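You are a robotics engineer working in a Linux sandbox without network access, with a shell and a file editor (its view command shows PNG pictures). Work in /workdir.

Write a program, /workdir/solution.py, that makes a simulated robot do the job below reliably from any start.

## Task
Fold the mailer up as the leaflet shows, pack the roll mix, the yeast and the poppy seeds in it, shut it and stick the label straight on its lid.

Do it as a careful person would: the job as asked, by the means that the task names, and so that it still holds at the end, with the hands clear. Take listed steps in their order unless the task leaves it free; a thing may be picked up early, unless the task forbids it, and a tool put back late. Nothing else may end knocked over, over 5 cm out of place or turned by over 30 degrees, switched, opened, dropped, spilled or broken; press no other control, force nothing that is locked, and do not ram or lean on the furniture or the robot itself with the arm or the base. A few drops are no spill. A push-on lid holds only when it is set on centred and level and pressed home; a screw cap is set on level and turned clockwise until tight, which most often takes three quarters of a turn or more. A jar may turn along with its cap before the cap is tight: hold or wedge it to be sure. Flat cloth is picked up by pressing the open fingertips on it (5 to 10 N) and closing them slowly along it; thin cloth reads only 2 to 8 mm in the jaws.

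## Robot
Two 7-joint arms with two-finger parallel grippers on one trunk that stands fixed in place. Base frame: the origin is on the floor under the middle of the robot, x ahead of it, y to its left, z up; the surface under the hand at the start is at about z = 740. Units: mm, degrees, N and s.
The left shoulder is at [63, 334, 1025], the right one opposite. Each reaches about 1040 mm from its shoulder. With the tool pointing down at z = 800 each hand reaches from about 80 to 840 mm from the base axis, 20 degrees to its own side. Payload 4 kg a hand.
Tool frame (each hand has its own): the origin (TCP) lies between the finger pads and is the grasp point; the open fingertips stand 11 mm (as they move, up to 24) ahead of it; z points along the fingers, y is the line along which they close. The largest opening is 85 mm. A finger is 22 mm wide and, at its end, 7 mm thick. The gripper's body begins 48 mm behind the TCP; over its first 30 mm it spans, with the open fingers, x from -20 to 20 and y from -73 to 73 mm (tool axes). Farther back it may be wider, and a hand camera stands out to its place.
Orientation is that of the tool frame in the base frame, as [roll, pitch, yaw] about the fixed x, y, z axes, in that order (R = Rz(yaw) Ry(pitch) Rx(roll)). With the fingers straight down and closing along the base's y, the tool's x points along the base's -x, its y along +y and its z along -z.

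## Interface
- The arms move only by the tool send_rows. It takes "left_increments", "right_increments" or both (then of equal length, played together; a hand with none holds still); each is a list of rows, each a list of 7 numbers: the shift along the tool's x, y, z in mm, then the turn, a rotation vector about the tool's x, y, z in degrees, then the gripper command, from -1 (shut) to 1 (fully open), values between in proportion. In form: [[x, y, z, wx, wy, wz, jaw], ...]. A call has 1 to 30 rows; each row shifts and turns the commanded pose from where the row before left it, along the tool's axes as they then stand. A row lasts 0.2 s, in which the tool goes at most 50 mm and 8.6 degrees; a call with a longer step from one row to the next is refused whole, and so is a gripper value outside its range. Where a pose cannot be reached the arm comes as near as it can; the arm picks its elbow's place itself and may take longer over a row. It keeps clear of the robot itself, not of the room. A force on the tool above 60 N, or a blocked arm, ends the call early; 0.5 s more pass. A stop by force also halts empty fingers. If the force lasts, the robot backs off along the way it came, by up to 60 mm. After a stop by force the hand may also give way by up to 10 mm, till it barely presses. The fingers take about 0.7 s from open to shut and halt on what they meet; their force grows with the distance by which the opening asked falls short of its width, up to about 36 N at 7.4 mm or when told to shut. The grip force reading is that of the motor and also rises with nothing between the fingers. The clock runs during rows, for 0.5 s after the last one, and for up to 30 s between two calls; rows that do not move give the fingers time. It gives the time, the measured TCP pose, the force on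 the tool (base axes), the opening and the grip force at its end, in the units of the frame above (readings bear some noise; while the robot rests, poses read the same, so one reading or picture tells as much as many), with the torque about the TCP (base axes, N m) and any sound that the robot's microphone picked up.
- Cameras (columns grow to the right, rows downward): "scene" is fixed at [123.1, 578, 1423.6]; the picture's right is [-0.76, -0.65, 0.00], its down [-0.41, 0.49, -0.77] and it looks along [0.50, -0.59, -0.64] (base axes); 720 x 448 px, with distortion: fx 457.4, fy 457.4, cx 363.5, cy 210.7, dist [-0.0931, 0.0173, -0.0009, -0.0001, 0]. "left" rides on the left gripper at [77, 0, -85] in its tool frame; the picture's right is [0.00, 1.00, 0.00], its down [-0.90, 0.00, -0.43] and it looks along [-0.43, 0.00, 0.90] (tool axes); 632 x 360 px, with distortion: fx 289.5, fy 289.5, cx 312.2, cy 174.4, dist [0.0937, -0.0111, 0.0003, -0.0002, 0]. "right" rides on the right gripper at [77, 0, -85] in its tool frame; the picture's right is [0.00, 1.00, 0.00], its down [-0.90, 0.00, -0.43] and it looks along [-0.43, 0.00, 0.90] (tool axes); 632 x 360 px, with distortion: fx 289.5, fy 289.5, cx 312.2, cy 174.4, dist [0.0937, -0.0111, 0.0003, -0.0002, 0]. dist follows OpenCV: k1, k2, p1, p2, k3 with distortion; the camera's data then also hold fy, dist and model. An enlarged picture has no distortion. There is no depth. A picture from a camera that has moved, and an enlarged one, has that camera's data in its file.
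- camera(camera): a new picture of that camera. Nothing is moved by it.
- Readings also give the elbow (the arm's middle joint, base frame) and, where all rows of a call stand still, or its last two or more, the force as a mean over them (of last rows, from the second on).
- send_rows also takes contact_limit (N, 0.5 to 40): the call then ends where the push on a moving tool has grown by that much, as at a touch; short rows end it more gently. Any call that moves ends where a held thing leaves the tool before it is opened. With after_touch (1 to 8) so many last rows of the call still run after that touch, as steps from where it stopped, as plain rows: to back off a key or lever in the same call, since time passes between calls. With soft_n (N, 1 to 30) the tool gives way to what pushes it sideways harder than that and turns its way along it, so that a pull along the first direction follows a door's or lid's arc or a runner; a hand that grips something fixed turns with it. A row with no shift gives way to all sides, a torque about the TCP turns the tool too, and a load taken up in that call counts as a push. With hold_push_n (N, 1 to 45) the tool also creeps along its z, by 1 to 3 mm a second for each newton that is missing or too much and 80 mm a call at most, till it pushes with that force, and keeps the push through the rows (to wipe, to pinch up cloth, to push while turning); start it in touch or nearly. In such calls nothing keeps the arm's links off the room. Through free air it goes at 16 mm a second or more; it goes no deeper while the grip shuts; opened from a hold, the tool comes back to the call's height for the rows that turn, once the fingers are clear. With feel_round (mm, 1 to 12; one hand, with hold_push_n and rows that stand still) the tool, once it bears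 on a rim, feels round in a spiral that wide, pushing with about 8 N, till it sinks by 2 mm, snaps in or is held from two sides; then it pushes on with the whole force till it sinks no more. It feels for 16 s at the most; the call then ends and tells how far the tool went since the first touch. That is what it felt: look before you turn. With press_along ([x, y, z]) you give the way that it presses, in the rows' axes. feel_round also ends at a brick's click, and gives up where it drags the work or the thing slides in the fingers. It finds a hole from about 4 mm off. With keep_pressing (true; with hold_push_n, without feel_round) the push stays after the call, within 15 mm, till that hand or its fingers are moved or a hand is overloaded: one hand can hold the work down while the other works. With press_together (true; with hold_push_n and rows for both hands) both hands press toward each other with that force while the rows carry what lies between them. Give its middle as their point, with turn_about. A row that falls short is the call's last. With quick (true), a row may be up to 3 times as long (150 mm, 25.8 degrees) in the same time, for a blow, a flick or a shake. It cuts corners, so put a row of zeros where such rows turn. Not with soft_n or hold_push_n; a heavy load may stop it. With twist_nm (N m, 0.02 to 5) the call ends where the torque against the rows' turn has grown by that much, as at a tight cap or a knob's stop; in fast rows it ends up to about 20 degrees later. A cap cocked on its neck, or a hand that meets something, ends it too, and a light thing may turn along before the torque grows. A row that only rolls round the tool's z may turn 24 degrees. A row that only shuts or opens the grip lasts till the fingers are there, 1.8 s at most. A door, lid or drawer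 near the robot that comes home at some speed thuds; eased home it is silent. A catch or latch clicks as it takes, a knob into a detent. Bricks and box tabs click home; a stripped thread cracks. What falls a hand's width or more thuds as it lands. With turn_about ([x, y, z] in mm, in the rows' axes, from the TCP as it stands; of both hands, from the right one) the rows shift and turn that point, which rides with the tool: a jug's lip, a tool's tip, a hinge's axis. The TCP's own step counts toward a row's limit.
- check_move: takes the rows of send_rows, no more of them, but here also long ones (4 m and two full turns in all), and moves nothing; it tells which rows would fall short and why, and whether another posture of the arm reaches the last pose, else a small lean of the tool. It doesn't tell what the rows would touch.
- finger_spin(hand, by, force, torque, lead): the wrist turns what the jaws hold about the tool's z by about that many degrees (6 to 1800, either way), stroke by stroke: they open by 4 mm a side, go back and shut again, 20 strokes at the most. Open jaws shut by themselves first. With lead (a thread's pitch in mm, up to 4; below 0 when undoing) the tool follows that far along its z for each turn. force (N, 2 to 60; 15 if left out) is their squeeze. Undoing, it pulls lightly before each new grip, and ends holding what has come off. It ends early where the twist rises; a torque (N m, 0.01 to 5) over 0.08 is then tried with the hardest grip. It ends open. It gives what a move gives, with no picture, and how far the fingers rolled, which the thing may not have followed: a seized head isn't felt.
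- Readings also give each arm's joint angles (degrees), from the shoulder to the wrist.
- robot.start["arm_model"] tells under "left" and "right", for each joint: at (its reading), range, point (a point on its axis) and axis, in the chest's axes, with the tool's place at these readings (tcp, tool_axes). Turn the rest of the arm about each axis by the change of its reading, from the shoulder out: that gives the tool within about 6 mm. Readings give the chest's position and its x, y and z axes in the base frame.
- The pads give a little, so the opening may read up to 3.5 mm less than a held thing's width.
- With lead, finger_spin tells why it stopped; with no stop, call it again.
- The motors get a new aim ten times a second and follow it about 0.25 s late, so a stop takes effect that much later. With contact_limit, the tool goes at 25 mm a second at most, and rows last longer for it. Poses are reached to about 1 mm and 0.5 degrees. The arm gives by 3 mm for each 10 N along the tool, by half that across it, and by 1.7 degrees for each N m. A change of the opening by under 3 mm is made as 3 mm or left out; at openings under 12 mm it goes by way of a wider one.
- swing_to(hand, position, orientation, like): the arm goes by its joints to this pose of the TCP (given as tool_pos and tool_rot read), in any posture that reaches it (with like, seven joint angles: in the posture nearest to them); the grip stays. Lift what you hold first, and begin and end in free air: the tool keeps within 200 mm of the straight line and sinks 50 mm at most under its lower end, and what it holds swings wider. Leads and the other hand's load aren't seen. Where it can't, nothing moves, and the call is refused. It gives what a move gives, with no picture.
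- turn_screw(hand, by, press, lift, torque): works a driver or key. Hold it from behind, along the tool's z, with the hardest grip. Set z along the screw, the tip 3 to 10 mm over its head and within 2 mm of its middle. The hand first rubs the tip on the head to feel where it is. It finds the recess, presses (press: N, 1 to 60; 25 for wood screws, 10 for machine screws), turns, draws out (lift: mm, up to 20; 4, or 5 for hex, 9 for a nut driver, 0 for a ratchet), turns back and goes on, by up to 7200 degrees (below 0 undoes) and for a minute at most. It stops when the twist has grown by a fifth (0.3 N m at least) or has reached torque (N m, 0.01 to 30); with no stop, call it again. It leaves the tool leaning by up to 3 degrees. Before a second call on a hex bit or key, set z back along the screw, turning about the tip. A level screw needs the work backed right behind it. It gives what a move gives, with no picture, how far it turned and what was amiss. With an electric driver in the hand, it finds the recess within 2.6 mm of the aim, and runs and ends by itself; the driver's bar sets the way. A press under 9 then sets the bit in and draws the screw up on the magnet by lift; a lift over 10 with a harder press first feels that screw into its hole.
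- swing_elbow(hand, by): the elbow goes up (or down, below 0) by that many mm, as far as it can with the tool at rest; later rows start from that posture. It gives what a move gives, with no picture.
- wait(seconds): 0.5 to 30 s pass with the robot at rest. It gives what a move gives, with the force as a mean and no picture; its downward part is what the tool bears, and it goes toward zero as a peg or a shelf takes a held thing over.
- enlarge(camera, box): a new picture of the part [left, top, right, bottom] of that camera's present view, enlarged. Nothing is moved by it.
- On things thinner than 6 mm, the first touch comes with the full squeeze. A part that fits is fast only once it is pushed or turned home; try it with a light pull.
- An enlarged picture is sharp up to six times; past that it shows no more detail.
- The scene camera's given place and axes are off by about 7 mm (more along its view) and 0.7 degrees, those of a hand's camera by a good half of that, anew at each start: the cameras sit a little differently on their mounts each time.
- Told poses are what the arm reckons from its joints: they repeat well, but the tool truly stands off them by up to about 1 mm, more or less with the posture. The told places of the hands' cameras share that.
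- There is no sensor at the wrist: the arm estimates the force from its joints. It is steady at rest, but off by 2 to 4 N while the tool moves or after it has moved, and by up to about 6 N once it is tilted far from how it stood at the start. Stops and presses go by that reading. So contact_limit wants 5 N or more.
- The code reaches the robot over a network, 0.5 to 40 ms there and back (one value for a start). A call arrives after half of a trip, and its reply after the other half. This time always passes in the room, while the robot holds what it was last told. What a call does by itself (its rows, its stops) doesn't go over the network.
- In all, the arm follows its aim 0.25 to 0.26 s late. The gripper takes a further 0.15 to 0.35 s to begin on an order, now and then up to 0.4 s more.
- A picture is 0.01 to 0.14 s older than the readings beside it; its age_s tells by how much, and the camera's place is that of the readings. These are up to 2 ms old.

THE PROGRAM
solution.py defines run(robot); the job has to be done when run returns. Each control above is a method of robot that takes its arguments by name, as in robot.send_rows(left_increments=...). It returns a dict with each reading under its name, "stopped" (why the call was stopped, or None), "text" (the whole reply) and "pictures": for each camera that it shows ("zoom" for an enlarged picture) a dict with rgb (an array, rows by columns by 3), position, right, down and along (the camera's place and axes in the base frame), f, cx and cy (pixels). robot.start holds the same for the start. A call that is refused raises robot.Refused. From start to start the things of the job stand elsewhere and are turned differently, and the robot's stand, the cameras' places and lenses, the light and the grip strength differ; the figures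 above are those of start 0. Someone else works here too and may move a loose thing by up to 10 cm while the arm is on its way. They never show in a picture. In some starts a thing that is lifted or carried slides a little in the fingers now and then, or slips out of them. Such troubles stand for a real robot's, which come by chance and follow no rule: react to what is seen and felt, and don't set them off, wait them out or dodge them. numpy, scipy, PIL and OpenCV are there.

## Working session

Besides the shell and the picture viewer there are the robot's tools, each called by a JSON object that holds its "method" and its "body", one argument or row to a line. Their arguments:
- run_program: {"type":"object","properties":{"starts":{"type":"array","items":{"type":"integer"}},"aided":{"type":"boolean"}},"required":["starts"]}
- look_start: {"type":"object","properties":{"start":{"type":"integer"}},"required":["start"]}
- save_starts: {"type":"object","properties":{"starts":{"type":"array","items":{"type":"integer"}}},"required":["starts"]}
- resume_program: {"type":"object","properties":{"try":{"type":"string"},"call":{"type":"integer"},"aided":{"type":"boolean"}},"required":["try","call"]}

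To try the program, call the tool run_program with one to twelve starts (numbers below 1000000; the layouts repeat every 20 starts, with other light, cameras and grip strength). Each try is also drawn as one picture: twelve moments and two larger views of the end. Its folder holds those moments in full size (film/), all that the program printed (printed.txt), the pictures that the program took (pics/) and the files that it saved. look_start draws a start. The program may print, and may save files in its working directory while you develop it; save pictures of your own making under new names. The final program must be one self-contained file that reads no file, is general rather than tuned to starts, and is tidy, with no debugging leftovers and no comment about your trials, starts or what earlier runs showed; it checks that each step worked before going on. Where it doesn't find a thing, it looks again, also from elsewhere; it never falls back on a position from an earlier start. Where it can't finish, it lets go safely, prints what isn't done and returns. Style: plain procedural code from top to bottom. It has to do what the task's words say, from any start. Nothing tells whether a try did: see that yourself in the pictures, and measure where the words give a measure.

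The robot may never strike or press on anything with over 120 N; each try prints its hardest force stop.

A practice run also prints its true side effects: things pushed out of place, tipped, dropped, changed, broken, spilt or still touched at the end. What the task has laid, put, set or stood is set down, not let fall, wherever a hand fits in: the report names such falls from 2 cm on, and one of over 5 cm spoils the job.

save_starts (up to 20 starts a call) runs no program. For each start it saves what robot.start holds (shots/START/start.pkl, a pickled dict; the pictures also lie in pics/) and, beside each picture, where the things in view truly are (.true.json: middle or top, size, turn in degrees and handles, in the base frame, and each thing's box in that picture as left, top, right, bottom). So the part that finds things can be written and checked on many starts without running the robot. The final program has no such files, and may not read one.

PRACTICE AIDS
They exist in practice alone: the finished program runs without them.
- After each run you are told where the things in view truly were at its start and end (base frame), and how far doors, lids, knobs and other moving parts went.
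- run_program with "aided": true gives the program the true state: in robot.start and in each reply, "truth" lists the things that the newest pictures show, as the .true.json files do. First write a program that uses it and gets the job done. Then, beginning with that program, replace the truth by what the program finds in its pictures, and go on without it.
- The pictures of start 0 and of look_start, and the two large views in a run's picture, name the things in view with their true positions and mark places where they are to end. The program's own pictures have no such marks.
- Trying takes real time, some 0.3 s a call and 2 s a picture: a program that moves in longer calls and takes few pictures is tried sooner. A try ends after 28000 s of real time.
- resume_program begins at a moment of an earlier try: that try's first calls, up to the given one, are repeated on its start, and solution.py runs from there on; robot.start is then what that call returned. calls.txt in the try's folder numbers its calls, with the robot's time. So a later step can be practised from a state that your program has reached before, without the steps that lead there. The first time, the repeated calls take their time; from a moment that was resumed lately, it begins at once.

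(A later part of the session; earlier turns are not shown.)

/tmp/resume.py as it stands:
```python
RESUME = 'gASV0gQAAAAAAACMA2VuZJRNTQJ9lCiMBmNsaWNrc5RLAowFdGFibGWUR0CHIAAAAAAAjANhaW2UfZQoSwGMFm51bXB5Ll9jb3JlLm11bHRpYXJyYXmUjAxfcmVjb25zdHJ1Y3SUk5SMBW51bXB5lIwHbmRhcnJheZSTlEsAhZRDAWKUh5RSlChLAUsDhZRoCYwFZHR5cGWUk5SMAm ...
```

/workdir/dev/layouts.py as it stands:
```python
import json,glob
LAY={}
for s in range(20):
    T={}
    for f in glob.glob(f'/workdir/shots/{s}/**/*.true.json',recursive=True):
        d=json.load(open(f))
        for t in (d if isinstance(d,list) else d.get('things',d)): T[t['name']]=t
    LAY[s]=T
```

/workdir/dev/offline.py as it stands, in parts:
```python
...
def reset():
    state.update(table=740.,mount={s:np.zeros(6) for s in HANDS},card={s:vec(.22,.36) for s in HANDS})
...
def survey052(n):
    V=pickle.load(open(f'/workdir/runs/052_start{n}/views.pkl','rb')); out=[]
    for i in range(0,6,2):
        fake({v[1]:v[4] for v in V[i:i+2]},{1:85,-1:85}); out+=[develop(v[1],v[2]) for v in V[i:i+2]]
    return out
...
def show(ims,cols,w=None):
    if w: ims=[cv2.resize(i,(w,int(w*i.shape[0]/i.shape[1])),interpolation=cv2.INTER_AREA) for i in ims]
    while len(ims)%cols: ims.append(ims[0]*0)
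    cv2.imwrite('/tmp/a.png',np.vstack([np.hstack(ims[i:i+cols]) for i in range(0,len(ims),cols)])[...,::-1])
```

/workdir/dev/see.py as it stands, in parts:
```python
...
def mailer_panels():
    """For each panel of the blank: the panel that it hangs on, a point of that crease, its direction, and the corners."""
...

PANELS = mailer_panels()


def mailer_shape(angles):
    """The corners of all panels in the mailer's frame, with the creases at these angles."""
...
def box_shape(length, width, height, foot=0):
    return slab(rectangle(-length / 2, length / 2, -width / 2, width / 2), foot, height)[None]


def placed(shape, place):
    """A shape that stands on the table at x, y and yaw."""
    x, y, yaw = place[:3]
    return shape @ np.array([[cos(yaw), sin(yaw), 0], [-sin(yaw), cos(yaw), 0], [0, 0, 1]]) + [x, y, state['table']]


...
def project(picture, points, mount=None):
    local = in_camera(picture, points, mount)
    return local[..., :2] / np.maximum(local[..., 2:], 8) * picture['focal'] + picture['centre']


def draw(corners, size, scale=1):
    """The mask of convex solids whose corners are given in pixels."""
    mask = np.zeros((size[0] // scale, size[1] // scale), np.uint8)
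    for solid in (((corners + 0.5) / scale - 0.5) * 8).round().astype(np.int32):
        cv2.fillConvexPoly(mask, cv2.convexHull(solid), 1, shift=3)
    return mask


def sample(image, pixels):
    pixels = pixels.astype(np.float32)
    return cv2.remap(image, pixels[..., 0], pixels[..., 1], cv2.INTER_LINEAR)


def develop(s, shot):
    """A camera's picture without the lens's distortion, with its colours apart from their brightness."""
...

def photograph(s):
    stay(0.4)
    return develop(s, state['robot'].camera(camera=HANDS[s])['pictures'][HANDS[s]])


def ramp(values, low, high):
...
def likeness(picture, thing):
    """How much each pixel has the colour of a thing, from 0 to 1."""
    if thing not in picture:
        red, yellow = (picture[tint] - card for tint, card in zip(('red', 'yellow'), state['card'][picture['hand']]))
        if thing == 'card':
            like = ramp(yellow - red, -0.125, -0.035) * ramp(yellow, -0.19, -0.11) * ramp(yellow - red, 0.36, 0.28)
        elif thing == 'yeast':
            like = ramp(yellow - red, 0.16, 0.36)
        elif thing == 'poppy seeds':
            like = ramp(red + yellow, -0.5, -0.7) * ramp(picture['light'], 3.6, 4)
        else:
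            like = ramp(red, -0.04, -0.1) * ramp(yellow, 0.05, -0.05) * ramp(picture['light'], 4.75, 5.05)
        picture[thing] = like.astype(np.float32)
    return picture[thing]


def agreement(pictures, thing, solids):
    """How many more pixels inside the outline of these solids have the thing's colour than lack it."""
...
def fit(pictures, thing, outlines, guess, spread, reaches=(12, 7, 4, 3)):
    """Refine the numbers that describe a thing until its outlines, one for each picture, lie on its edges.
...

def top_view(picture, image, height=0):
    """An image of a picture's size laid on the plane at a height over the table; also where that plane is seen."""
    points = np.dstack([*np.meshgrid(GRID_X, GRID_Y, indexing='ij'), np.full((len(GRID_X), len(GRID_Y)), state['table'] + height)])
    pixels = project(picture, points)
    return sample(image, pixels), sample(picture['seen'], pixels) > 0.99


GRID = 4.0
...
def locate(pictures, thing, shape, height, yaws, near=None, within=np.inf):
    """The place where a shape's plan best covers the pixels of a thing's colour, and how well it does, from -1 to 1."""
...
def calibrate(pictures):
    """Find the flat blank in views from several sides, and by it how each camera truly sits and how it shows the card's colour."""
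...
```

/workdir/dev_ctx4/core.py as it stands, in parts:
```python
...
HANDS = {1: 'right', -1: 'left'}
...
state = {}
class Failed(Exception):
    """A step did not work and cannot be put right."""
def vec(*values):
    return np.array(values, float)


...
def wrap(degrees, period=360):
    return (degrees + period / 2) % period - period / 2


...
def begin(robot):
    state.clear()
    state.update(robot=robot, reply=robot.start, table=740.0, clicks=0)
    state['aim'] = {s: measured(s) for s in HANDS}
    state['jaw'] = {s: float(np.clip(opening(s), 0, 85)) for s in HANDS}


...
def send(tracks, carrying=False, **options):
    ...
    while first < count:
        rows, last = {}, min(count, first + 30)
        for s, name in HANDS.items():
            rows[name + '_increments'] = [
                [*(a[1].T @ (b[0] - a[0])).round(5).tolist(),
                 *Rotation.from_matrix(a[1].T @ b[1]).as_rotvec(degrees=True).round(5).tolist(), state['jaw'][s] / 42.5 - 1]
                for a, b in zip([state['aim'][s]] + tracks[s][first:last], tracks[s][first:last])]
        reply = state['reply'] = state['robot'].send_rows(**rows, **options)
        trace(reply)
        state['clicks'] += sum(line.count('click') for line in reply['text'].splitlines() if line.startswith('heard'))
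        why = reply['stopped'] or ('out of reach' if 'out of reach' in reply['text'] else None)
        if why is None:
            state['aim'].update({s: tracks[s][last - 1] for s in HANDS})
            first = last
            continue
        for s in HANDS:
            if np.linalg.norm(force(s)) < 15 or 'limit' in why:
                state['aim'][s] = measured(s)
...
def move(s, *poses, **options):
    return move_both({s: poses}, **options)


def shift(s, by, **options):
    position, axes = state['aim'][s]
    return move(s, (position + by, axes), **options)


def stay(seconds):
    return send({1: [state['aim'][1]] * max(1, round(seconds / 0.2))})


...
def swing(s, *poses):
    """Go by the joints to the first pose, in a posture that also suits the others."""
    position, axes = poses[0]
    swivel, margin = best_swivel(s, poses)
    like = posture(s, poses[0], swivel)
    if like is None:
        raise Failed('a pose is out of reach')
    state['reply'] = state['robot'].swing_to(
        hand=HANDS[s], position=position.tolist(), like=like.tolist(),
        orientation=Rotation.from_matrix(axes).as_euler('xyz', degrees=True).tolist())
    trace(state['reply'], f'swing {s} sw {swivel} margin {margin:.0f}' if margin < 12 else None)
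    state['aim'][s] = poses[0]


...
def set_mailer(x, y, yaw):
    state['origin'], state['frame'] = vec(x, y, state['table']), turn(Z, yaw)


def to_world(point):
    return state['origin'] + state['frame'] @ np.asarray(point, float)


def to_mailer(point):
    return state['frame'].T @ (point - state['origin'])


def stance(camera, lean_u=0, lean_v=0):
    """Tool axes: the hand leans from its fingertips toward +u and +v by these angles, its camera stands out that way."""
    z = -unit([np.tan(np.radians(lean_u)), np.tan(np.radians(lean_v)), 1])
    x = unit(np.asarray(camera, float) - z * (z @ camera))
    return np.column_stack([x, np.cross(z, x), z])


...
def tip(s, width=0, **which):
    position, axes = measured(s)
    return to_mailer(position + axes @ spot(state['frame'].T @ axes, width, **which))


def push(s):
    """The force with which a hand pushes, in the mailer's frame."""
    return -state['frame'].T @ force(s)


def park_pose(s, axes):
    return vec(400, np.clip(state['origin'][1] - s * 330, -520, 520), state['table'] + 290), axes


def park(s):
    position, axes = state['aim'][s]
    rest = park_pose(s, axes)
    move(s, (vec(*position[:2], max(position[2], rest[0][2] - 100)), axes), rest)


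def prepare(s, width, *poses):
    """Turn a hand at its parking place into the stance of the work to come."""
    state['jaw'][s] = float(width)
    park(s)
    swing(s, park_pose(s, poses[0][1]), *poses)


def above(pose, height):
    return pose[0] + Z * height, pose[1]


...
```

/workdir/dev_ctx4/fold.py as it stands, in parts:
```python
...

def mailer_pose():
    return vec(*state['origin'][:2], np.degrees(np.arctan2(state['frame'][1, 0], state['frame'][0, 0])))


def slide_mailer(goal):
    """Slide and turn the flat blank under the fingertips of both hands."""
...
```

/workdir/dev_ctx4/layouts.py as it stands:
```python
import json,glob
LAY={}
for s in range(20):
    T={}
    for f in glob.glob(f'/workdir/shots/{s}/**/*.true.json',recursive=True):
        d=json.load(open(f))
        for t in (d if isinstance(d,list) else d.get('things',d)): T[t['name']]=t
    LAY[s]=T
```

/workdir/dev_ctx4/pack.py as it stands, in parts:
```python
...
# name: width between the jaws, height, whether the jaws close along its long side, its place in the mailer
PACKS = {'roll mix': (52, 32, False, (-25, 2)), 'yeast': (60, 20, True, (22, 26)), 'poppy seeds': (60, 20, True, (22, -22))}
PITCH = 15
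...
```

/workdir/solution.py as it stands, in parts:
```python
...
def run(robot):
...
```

```bash
cd /workdir && cat > /tmp/t.py <<'P'
exec(open('/workdir/dev/offline.py').read())
SH={'roll mix':(box_shape(100,52,32),32,range(-90,90,6)),'yeast':(box_shape(60,40,20),20,range(-90,90,6)),'poppy seeds':(box_shape(60,40,20),20,range(-90,90,6)),'label':(box_shape(95,95,75,74.5),75,range(-135,-45,5))}
ims=[]
for n in range(12):
    reset(); P=survey052(n); v,d,m=calibrate(P); o=[]
    for name,(sh,h,yaws) in SH.items():
        pl,sc=locate(P,name,sh,h,yaws); T=LAY[n][name]; tr=vec(*T['centre'][:2],T['yaw'])
        w,dd,mm=fit(P,name,lambda x:[project(p,placed(sh,x)) for p in P],pl,[8,8,10],(8,5,3,3)); e=w-tr; e[2]=wrap(e[2],180)
        o.append(f'{sc:.2f} {mm:.2f} {e}')
    print(n,' | '.join(o))
    views=[top_view(p,p['rgb']) for p in P]
    st=np.array([np.where(s[...,None],v,np.nan) for v,s in views]); im=np.nan_to_num(np.nanmedian(st,0)).astype('u1')[::-1,::-1].copy()
    for x in range(200,1000,100): cv2.line(im,(0,int((1056-x)/4)),(12,int((1056-x)/4)),(255,0,0))
    cv2.putText(im,str(n),(20,15),0,.5,(255,0,0)); ims.append(im)
show(ims,4)
P
python3 /tmp/t.py 2>&1 | grep -v -i warn
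```

```text
  st=np.array([np.where(s[...,None],v,np.nan) for v,s in views]); im=np.nan_to_num(np.nanmedian(st,0)).astype('u1')[::-1,::-1].copy()
0 0.90 0.91 [-1.9  0.4 -0.2] | 0.85 0.95 [-1.2  0.4  0.2] | 0.89 0.99 [-1.5  0.9 -0.2] | 0.95 0.96 [-0.5  0.5  0.2]
1 0.94 0.87 [-1.5  1.5 -0. ] | 0.94 0.95 [-0.6  1.3  0.1] | 0.91 0.93 [-1.   1.5  0.1] | 0.95 0.96 [-1.1  0.1 -0.5]
2 0.91 0.88 [ 0.7 -0.3 -0.2] | 0.89 1.00 [-0.1  0.3 -0.5] | 0.89 0.93 [ 1.   0.2 -0.7] | 0.94 0.99 [-1.3  1.3  0.2]
3 0.87 0.91 [-0.7 -0.9  0.1] | 0.93 0.92 [-1.1 -1.   0. ] | 0.92 0.65 [-1.5 -2.5  0.1] | 0.93 1.00 [1.5 0.9 0.4]
4 0.93 0.82 [-0.3  0.6 -0.2] | 0.91 0.87 [-0.4  0.1  0.5] | 0.91 0.82 [-1.   0.1 -0. ] | 0.95 0.99 [ 0.9  2.  -0.4]
5 0.90 0.94 [-0.5 -0.9 -0.1] | 0.89 0.95 [-0.4 -1.6  0.2] | 0.93 0.86 [-1.  -1.   0.2] | 0.94 0.99 [ 1.3  0.  -0.3]
6 0.95 0.83 [-0.5  0.7  1.2] | 0.88 0.93 [-0.4  0.8 -0.3] | 0.91 0.74 [-1.3 -0.4  0.3] | 0.97 0.99 [-2.1  0.5 -0.1]
7 0.96 0.97 [-0.3 -1.3  0.5] | 0.87 0.89 [-0.3 -2.4 -1.1] | 0.85 0.92 [-0.9 -1.   0.6] | 0.82 0.99 [-1.2 -0.3 -0.3]
8 0.90 0.83 [-0.3 -1.1  0.1] | 0.86 0.97 [ 0.2 -1.1 -0.6] | 0.92 0.81 [-0.4 -1.8  1.4] | 0.92 0.99 [-2.7 -0.1 -0.5]
9 0.93 0.95 [-1.4  0.3  0.1] | 0.88 0.98 [-1.7  0.6  0.7] | 0.88 0.81 [-0.7  0.1 -1.1] | 0.94 0.99 [ 0.9 -0.3 -0.4]
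10 0.89 0.77 [-1.1 -0.3  0.3] | 0.80 0.83 [-1.7  0.5 -0.5] | 0.83 0.79 [-0.4 -1.9  2.8] | 0.95 0.99 [ 0.5 -0.4  0.3]
11 0.90 0.90 [0.5 0.8 0.1] | 0.89 0.94 [-0.3  0.5  0.3] | 0.92 0.89 [ 0.8  1.3 -0.9] | 0.96 1.00 [-0.8 -0.7  0.3]
```

View /tmp/a.png

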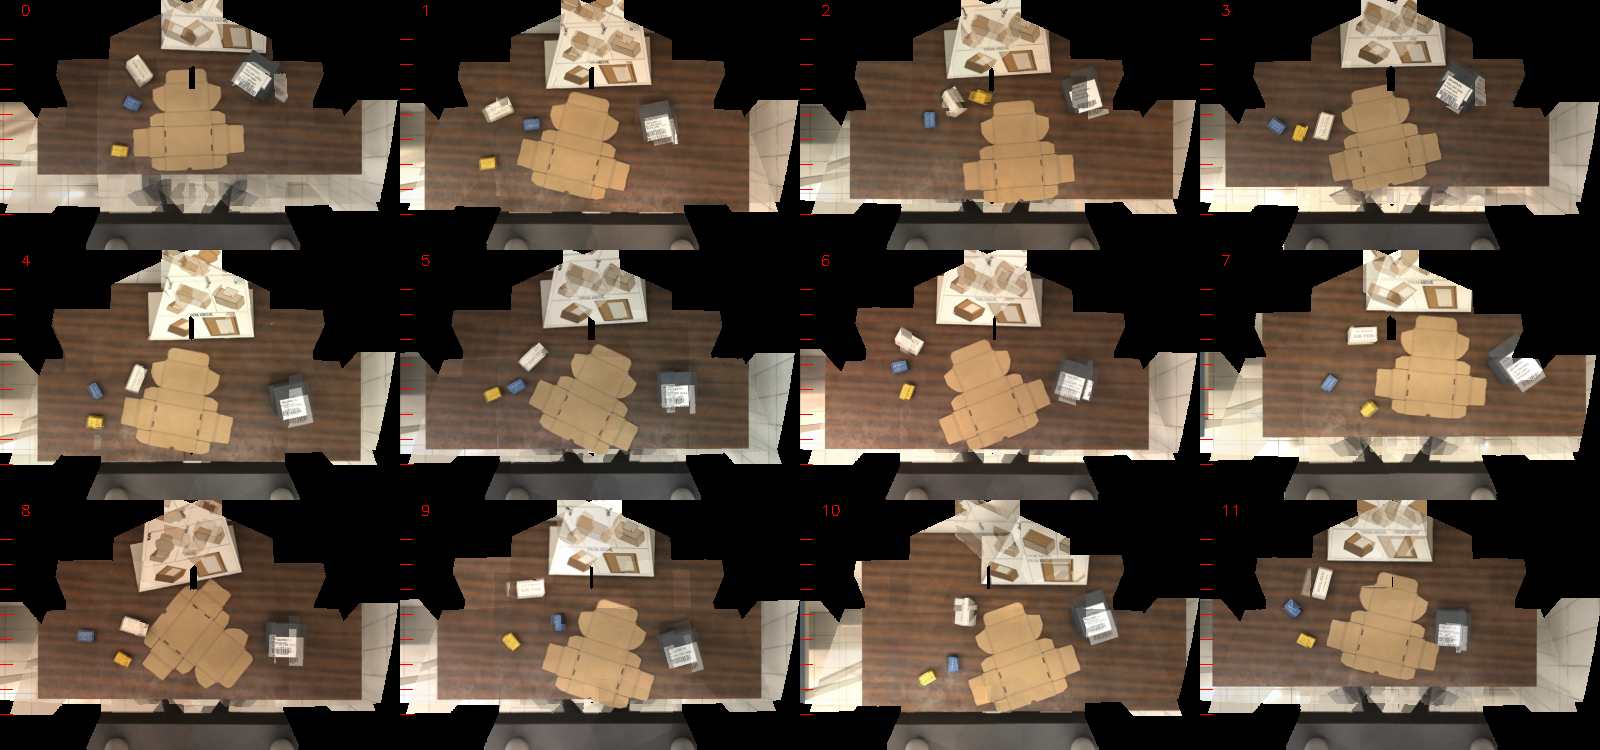

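```bash
cd /workdir && cat > /tmp/t.py <<'P'
exec(open('/workdir/dev/offline.py').read())
ims=[]
for n in range(12):
    reset(); P=survey052(n); v,d,m=calibrate(P)
    bare=0; seen=0
    for p in P:
        red, yellow = (p[t] - c for t, c in zip(('red', 'yellow'), state['card'][p['hand']]))
        card=likeness(p,'card')>.5
        ref=np.median(p['light'][card&(p['seen']>0)])
        w=((red>-0.1)&(yellow-red<-0.06)&(p['light']<ref-0.1))
        a,s=top_view(p,w.astype('f4')); bare=bare+((a>.5)&s); seen=seen+s
    im=np.dstack([(bare>0)*200,(bare>0.4*seen)*200,(seen>0)*120]).astype('u1')[::-1,::-1].copy(); ims.append(im)
show(ims,4)
P
python3 /tmp/t.py 2>&1 | grep -v -i warn
```

```text
(no output)
```

View /tmp/a.png

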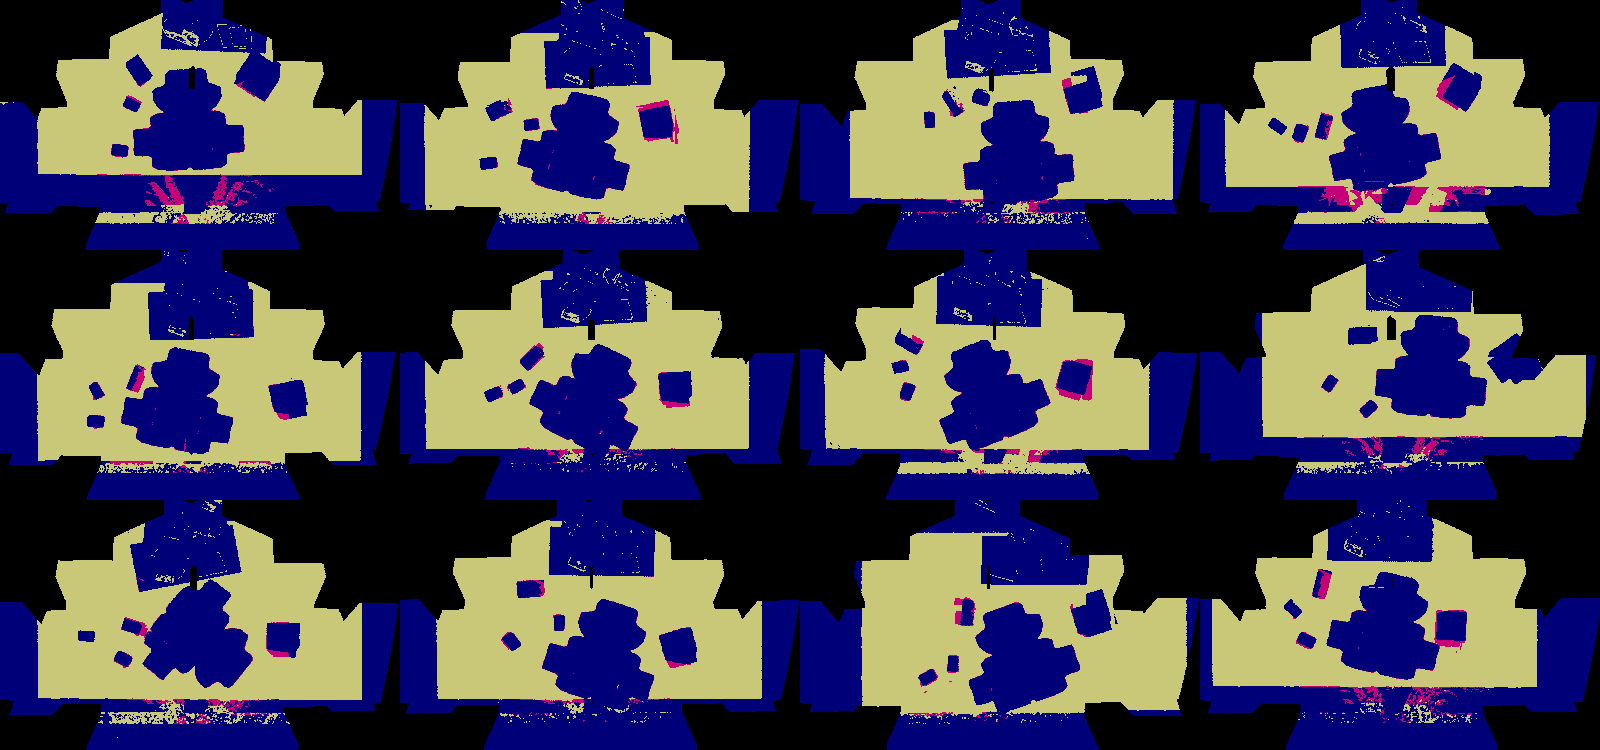

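```bash
cd /workdir/dev && python3 - <<'P'
import re
s=open('core.py').read()
s=s.replace("""    state.update(robot=robot, reply=robot.start, table=740.0, clicks=0)
""","""    state.update(robot=robot, reply=robot.start, table=740.0, clicks=0, creases={}, packs={})
    state['mount'] = {s: np.zeros(6) for s in HANDS}
    state['card'] = {s: vec(0.22, 0.36) for s in HANDS}
""")
s=s.replace("        trace(reply)\n","        trace(reply, tracks)  # DEV\n")
s=s.replace("""    trace(state['reply'], f'swing {s} sw {swivel} margin {margin:.0f}' if margin < 12 else None)""","""    trace(state['reply'], None, f'swing {s} sw {swivel} margin {margin:.0f}' if margin < 8 else None)  # DEV""")
s=s.replace("""def to_world(point):""","""def mailer_pose():
    return vec(*state['origin'][:2], np.degrees(np.arctan2(state['frame'][1, 0], state['frame'][0, 0])))


def to_world(point):""")
a=s.index("def prepare(s, width"); b=s.index("def above(")
s=s[:a]+'''def upright(axes):
    """The tool's axes when it points straight down with its camera toward the same side."""
    return stance(axes[:, 0] * [1, 1, 0])


def move_in_frame(s, by, **options):
    return shift(s, state['frame'] @ np.asarray(by, float), **options)


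'''+s[b:]
s=s.replace("""def park(s):
    position, axes = state['aim'][s]
    rest = park_pose(s, axes)
    move(s, (vec(*position[:2], max(position[2], rest[0][2] - 100)), axes), rest)
""","""def park(s):
    position, axes = state['aim'][s]
    rest = park_pose(s, axes)
    move(s, (vec(*position[:2], max(position[2], rest[0][2] - 100)), axes), rest)
""")
open('core.py','w').write(s)

s=open('see.py').read()
s=s.replace("""        elif thing == 'yeast':""","""        elif thing == 'wood':
            light = picture['light'] - np.percentile(picture['light'], 80)
            like = (red > -0.1) & (yellow - red < -0.06) & (light < -0.1) & (light > -1.7)
        elif thing == 'yeast':""")
a=s.index("def top_view(")
s=s[:a]+'''# ---------------------------------------------------------------- finding things

def top_view(pictures, thing, height=0):
    """How much a level plane has a thing's colour, as the mean of the pictures, and where it is seen at all."""
    points = np.dstack([*GRID, np.full(GRID[0].shape, state['table'] + height)])
    total, count = 0, 0
    for picture in pictures:
        pixels = project(picture, points)
        seen = sample(picture['seen'], pixels) > 0.99
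        total, count = total + sample(likeness(picture, thing), pixels) * seen, count + seen
    return (total / np.maximum(count, 1)).astype(np.float32), count > 0


def on_grid(points):
    return (points[..., 1::-1] - [GRID[1][0, 0], GRID[0][0, 0]]) / CELL


def footprint(shape, place, margin=0):
    mask = draw(on_grid(placed(shape, place)), GRID[0].shape)
    return clearance(mask == 0) <= margin


def clearance(free):
    return cv2.distanceTransform(free.astype(np.uint8), cv2.DIST_L2, 5) * CELL


def locate(pictures, thing, shape, yaws, allowed=True):
    """The place where a shape's plan best covers a patch of a thing's colour, and how well it does, up to 1."""
    like, seen = top_view(pictures, thing, shape[..., 2].max())
    half = int(np.hypot(shape[..., 0], shape[..., 1]).max() / CELL) + 6
    best = (-np.inf,)
    for yaw in yaws:
        plan = draw(placed(shape, (0, 0, yaw))[..., 1::-1] / CELL + half, (2 * half + 1,) * 2).astype(np.float32)
        rim = cv2.dilate(plan, np.ones((11, 11))) - cv2.dilate(plan, np.ones((5, 5)))
        score = cv2.filter2D((like - 0.5) * seen, -1, plan / plan.sum() - rim / rim.sum(), borderType=cv2.BORDER_CONSTANT) * allowed
        best = max(best, (score.max(), GRID[0].flat[score.argmax()], GRID[1].flat[score.argmax()], yaw))
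    return vec(*best[1:]), best[0]


def find(pictures, thing, shape, yaws, allowed=True):
    """The place of a rigid thing on the table, or None."""
    place, score = locate(pictures, thing, shape, yaws, allowed)
    place, doubt, matched = fit(pictures, thing, lambda values: [project(picture, placed(shape, values)) for picture in pictures],
                                place, [8, 8, 10], (14, 8, 5, 3))
    note(f'find {thing} {place} score {score:.2f} matched {matched:.2f} doubt {doubt}')  # DEV
    return place if score > 0.55 and matched > 0.5 and doubt[:2].max() < 3 else None


def calibrate(pictures):
    """Find the flat blank in views from several sides, and by it how each camera truly sits and how it shows card."""
    blank = mailer_shape({})
    place, _ = locate(pictures, 'card', blank, range(-180, 180, 4))
    tints = {s: [] for s in HANDS}
    for picture in pictures:
        inside = draw(project(picture, placed(blank, place)), picture['seen'].shape) * picture['seen'] > 0
        tints[picture['hand']] += list(zip(picture['red'][inside], picture['yellow'][inside]))
        del picture['card']
    state['card'].update({s: np.median(tints[s], 0) for s in HANDS if len(tints[s]) > 2000})

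    def outlines(values):
        mounts = {1: values[3:9], -1: values[9:]}
        return [project(picture, placed(blank, values), mounts[picture['hand']]) for picture in pictures]

    values, _, matched = fit(pictures, 'card', outlines, [*place] + [0] * 12,
                             [20, 20, 6] + [3, 3, 4, 0.4, 0.4, 0.4] * 2, (14, 10, 7, 4, 3, 3))
    note(f'calibrate {values} {matched:.2f}')  # DEV
    if matched < 0.75:
        return False
    state['mount'] = {1: values[3:9], -1: values[9:]}
    set_mailer(*values[:3])
    return True


def expect(spread, angles):
    """Note at about what angles creases now stand; the next looks measure those that have a spread."""
    state['creases'].update({name: (angle, spread) for name, angle in angles.items()})


def angle_of(crease):
    return state['creases'][crease][0]


def match_mailer(pictures, widely):
    """Fit the mailer's place and its creases' angles to the pictures."""
    angles = {name: angle for name, (angle, _) in state['creases'].items()}
    loose = [name for name, (_, spread) in state['creases'].items() if spread]
    guess = vec(*mailer_pose(), *[angles[name] for name in loose])
    spread = vec(8, 8, 3, *[state['creases'][name][1] for name in loose])

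    def solids(values):
        return placed(mailer_shape({**angles, **dict(zip(loose, values[3:]))}), values)

    if widely:
        shape, shifts = mailer_shape(angles), range(-140, 141, 20)
        guess[:3] = max((guess[:3] + [x, y, yaw] for x in shifts for y in shifts for yaw in range(-30, 31, 15)),
                        key=lambda place: agreement(pictures, 'card', placed(shape, place)))
    values = guess
    for scale in (2, 1, 0.5):
        for step in np.diag(spread * scale):
            values = max((values + step * k for k in (0, 1, -1, 2, -2)),
                         key=lambda v: agreement(pictures, 'card', solids(v)) - 15 * (((v - guess) / spread) ** 2).sum())
    values, doubt, matched = fit(pictures, 'card', lambda v: [project(picture, solids(v)) for picture in pictures], values, spread, (8, 5, 3, 3))
    state['fit'] = (values, doubt, matched, loose)  # DEV
    if matched < 0.6 or doubt[:2].max() > 2.5:
        return False
    set_mailer(*values[:3])
    state['creases'].update({name: (angle, min(before, 3 + 2 * after))
                             for name, angle, before, after in zip(loose, values[3:], spread[3:], doubt[3:])})
    return True


def look(*hands):
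    pictures = [photograph(s) for s in hands]
    before = snapshot()  # DEV
    found = match_mailer(pictures, False) or match_mailer(pictures, True)
    found = compare(before, found)  # DEV
    return found


def view(s):
    """Look at the mailer from above the hand's side of it, and from elsewhere if need be."""
    axes = upright(state['aim'][s][1])
    for u, v, z in ((150, 0, 265), (200, -70, 330), (170, 70, 330)):
        move(s, (to_world([u * s, v, z]), axes))
        if look(s):
            return
    raise Failed('the mailer is not seen')


def turn_hand(s, width, *poses):
    """Turn a hand at its parking place toward the work to come."""
    state['jaw'][s] = float(width)
    park(s)
    swing(s, park_pose(s, upright(poses[0][1])), *poses)


def prepare(s, width, *poses):
    turn_hand(s, width, *poses)
    view(s)
'''
s=s.replace("""def photograph(s):
    stay(0.4)
    return develop(s, state['robot'].camera(camera=HANDS[s])['pictures'][HANDS[s]])""","""def photograph(s):
    stay(0.4)
    reply = state['robot'].camera(camera=HANDS[s])
    keep(s, reply)  # DEV
    return develop(s, reply['pictures'][HANDS[s]])""")
s=s.replace("PANELS = mailer_panels()\n","PANELS = mailer_panels()\nCELL = 4.0\nGRID = np.meshgrid(np.arange(60, 1060, CELL), np.arange(-800, 800, CELL), indexing='ij')\n")
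open('see.py','w').write(s)
P
cat > devtools.py <<'P'


# ---------------------------------------------------------------- DEV
import time as _time, pickle as _pickle, base64 as _b64, copy as _copy, traceback as _tb
np.set_printoptions(suppress=True, linewidth=250, precision=1)
_D = {'n': 0, 'T': {}, 'poses': [], 'step': '', 'last': []}
OVERRIDE = True
def note(*a):
    with open('log.txt', 'a') as f: print(round(state['reply']['time']), *a, file=f)
def trace(r, tracks, extra=None):
    rem = [l[:170] for l in r['text'].split('\n') if not l.startswith(('time', 'left_', 'right_', 'chest', 'left joints', 'right joints', 'stops so far'))]
    if extra: rem.append(extra)
    if rem: note('  !', [x.replace('the held thing left the tool; the commanded pose is now the measured one', 'LEFT')[:130] for x in rem])
    if tracks and 'origin' in state: _D['poses'].append((_D['step'], mailer_pose(), dict(state['jaw']), tracks))
def truth(*cams):
    T = {}
    for c in cams or ('scene',):
        T.update({t['name']: t for t in state['robot'].camera(camera=c).get('truth', [])})
    return T
def short(n): return ''.join(w[0] for w in n.split()).upper().replace('M', '', 1)
def _angles(T):
    last = state.setdefault('true angles', {}); out = []
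    for n, t in sorted(T.items()):
        if 'now' in t and abs(t['now'] - last.get(n, 0)) > 0.9: out.append(f"{short(n)}={t['now']:.0f}"); last[n] = t['now']
    return ' '.join(out)
def snapshot(): return _copy.deepcopy({k: v for k, v in state.items() if k not in ('robot', 'reply', 'room', 'bare')})
def keep(s, r):
    _D['n'] += 1; _D['T'] = {t['name']: t for t in r.get('truth', [])}; _D['last'].append(_D['n'])
    p = dict(r['pictures'][HANDS[s]]); p['rgb'] = cv2.imencode('.png', p['rgb'])[1]
    _pickle.dump(dict(hand=s, pic=p, truth=_D['T'], reply={k: v for k, v in state['reply'].items() if k != 'pictures' and k != 'truth'}, state=snapshot(), step=_D['step']), open(f"p{_D['n']:03d}_{_D['step']}.pkl", 'wb'))
TRUE = {'front': 'front wall', 'back': 'back wall', 'tuck': 'tuck flap', 'left wing': 'left lid wing', 'right wing': 'right lid wing'}
def compare(before, found):
    values, doubt, matched, loose = state['fit']; T = _D['T']
    if 'mailer' not in T:
        note(f"look p{_D['n']} {found} m={matched:.2f} {values[:3]}", ' '.join(f"{short('m ' + n)}={v:.0f}~{d:.0f}" for n, v, d in zip(loose, values[3:], doubt[3:]))); return found
    m = T['mailer']; true = vec(*m['centre'][:2], m['yaw']); e = values[:3] - true; e[2] = wrap(e[2]); out = []
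    for n, v, d in zip(loose, values[3:], doubt[3:]):
        t = T.get('mailer ' + TRUE.get(n, n), {}).get('now')
        if t is None or abs(t) > 2 or abs(v) > 3: out.append(f"{short('m ' + n)}={v:.0f}~{d:.0f}/{'?' if t is None else round(t)}")
        if OVERRIDE and t is not None and abs(t - v) > 8: state['creases'][n] = (t, 4); out[-1] += '!'
    bad = not found or np.hypot(*e[:2]) > 4 or abs(e[2]) > 2
    note(f"look p{_D['n']} {'BAD ' if bad else ''}m={matched:.2f} at {true} err {e}", *out)
    if bad and OVERRIDE: set_mailer(*true); return True
    return found
def log(tag, *cams, snap=False):
    T = truth(*cams) if 'truth' in state['reply'] or state.get('aided') else {}
    i = lambda v: ','.join(f'{x + 0.01:.0f}' for x in v); m = T.get('mailer')
    note(tag, 'R', i(tip(1, state['jaw'][1])), 'f', i(push(1)), 'L', i(tip(-1, state['jaw'][-1])), 'f', i(push(-1)), '|', _angles(T), '|',
         *((i(to_mailer(np.array(m['centre']))), round(wrap(m['yaw'] - mailer_pose()[2])), m['tilt']) if m else ()))
    if snap: shot(tag)
    return T
def where(tag, name, *cams):
    t = truth(*cams).get(name) if state.get('aided') else None
    if t: note(tag, name, 'true', t['centre'], t['yaw'], 'in mailer', to_mailer(np.array(t['centre'])), round(wrap(t['yaw'] - mailer_pose()[2], 180)), 'tilt', t['tilt'])
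def shot(tag, size=230, point=(0, 20, 60)):
    from PIL import Image
    p = state['scene']; d = to_world(point) - p['position']; z = d @ p['along']
    x, y, w = p['cx'] + p['f'] * (d @ p['right']) / z, p['cy'] + p['f'] * (d @ p['down']) / z, p['f'] * size / z
    x, y = np.clip(x, w, 720 - w), np.clip(y, w * .625, 448 - w * .625)
    r = state['robot'].enlarge(camera='scene', box=[int(x - w), int(y - w * .625), int(x + w), int(y + w * .625)])
    state['n'] = state.get('n', 0) + 1
    Image.fromarray(r['pictures']['zoom']['rgb']).save(f"s{state['n']:02d}_{tag.split()[0]}.png")
class Counted:
    def __init__(s, robot, n): s.r, s.n, s.start, s.Refused = robot, n, robot.start, robot.Refused
    def __getattr__(s, k):
        def f(**kw):
            s.n += 1
            return getattr(s.r, k)(**kw)
        return f
def dev_run(robot, steps):
    t0 = _time.time()
    names = [f.__name__ for f in steps]
    if RESUME:
        import zlib
        name, n, saved = _pickle.loads(zlib.decompress(_b64.b64decode(RESUME)))
        state.update(saved); state['robot'] = Counted(robot, n); state['reply'] = robot.start; _D['n'] = 500
        steps = steps[names.index(name):] if name in names else steps[names.index(saved['last']) + 1:]
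    else:
        begin(Counted(robot, 0)); state['aided'] = 'truth' in robot.start
        state['scene'] = {k: v for k, v in robot.start['pictures']['scene'].items() if k != 'rgb'}
    def ck(name):
        _pickle.dump((name, state['robot'].n, {k: v for k, v in state.items() if k not in ('robot', 'reply')}), open(f'ck_{name}.pkl', 'wb'))
    try:
        for f in steps:
            ck(f.__name__); _D['step'] = f.__name__; note('==', f.__name__)
            f()
            state['last'] = f.__name__
            if f.__name__ == STOP: break
        ck('end'); print('done', round(_time.time() - t0))
    except Exception as e:
        print('FAILED in', _D['step'], repr(e)[:150]); note('FAILED', _tb.format_exc()[-900:])
        if 'origin' in state: log('failed', 'scene', 'left', 'right', snap=True)
    _pickle.dump(_D['poses'], open('poses.pkl', 'wb'))
P
cat > mk.sh <<'P'
#!/bin/sh
# [STOP=step] mk.sh [runnumber start step]  -> solution.py ; with args embeds that checkpoint and prints try + call
cd /workdir/dev
python3 - "$@" > /tmp/resume.py <<'Q'
import sys,glob,pickle,base64,zlib,os
print('STOP =',repr(os.environ.get('STOP')))
if len(sys.argv)>3:
    d='/workdir/runs/%03d_start%s'%(int(sys.argv[1]),sys.argv[2]); b=open(f'{d}/ck_{sys.argv[3]}.pkl','rb').read()
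    print('RESUME =',repr(base64.b64encode(zlib.compress(b)).decode())); print('try',d.split('/')[-1],'call',pickle.loads(b)[1],file=sys.stderr)
else: print('RESUME = None')
Q
cat core.py devtools.py /tmp/resume.py see.py place.py fold.py pack.py shut.py label.py main.py > ../solution.py
echo "def run(robot): dev_run(robot, [f for f, _ in STEPS])" >> ../solution.py; python3 -m py_compile ../solution.py; python3 /workdir/dev/undef.py ../solution.py; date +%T
P
cat > undef.py <<'P'
import ast,sys,builtins
t=ast.parse(open(sys.argv[1]).read()); D=set(dir(builtins)); U=set()
for n in ast.walk(t):
    if isinstance(n,(ast.FunctionDef,ast.ClassDef)): D.add(n.name)
    elif isinstance(n,ast.arg): D.add(n.arg)
    elif isinstance(n,ast.alias): D.add((n.asname or n.name).split('.')[0])
    elif isinstance(n,ast.ExceptHandler) and n.name: D.add(n.name)
    elif isinstance(n,ast.Name): (U if isinstance(n.ctx,ast.Load) else D).add(n.id)
if U-D: print('UNDEFINED',U-D)
un=[n.name for n in t.body if isinstance(n,ast.FunctionDef) and n.name not in U and n.name!='run']
if un: print('unused',un)
P
```

```text
(no output)
```

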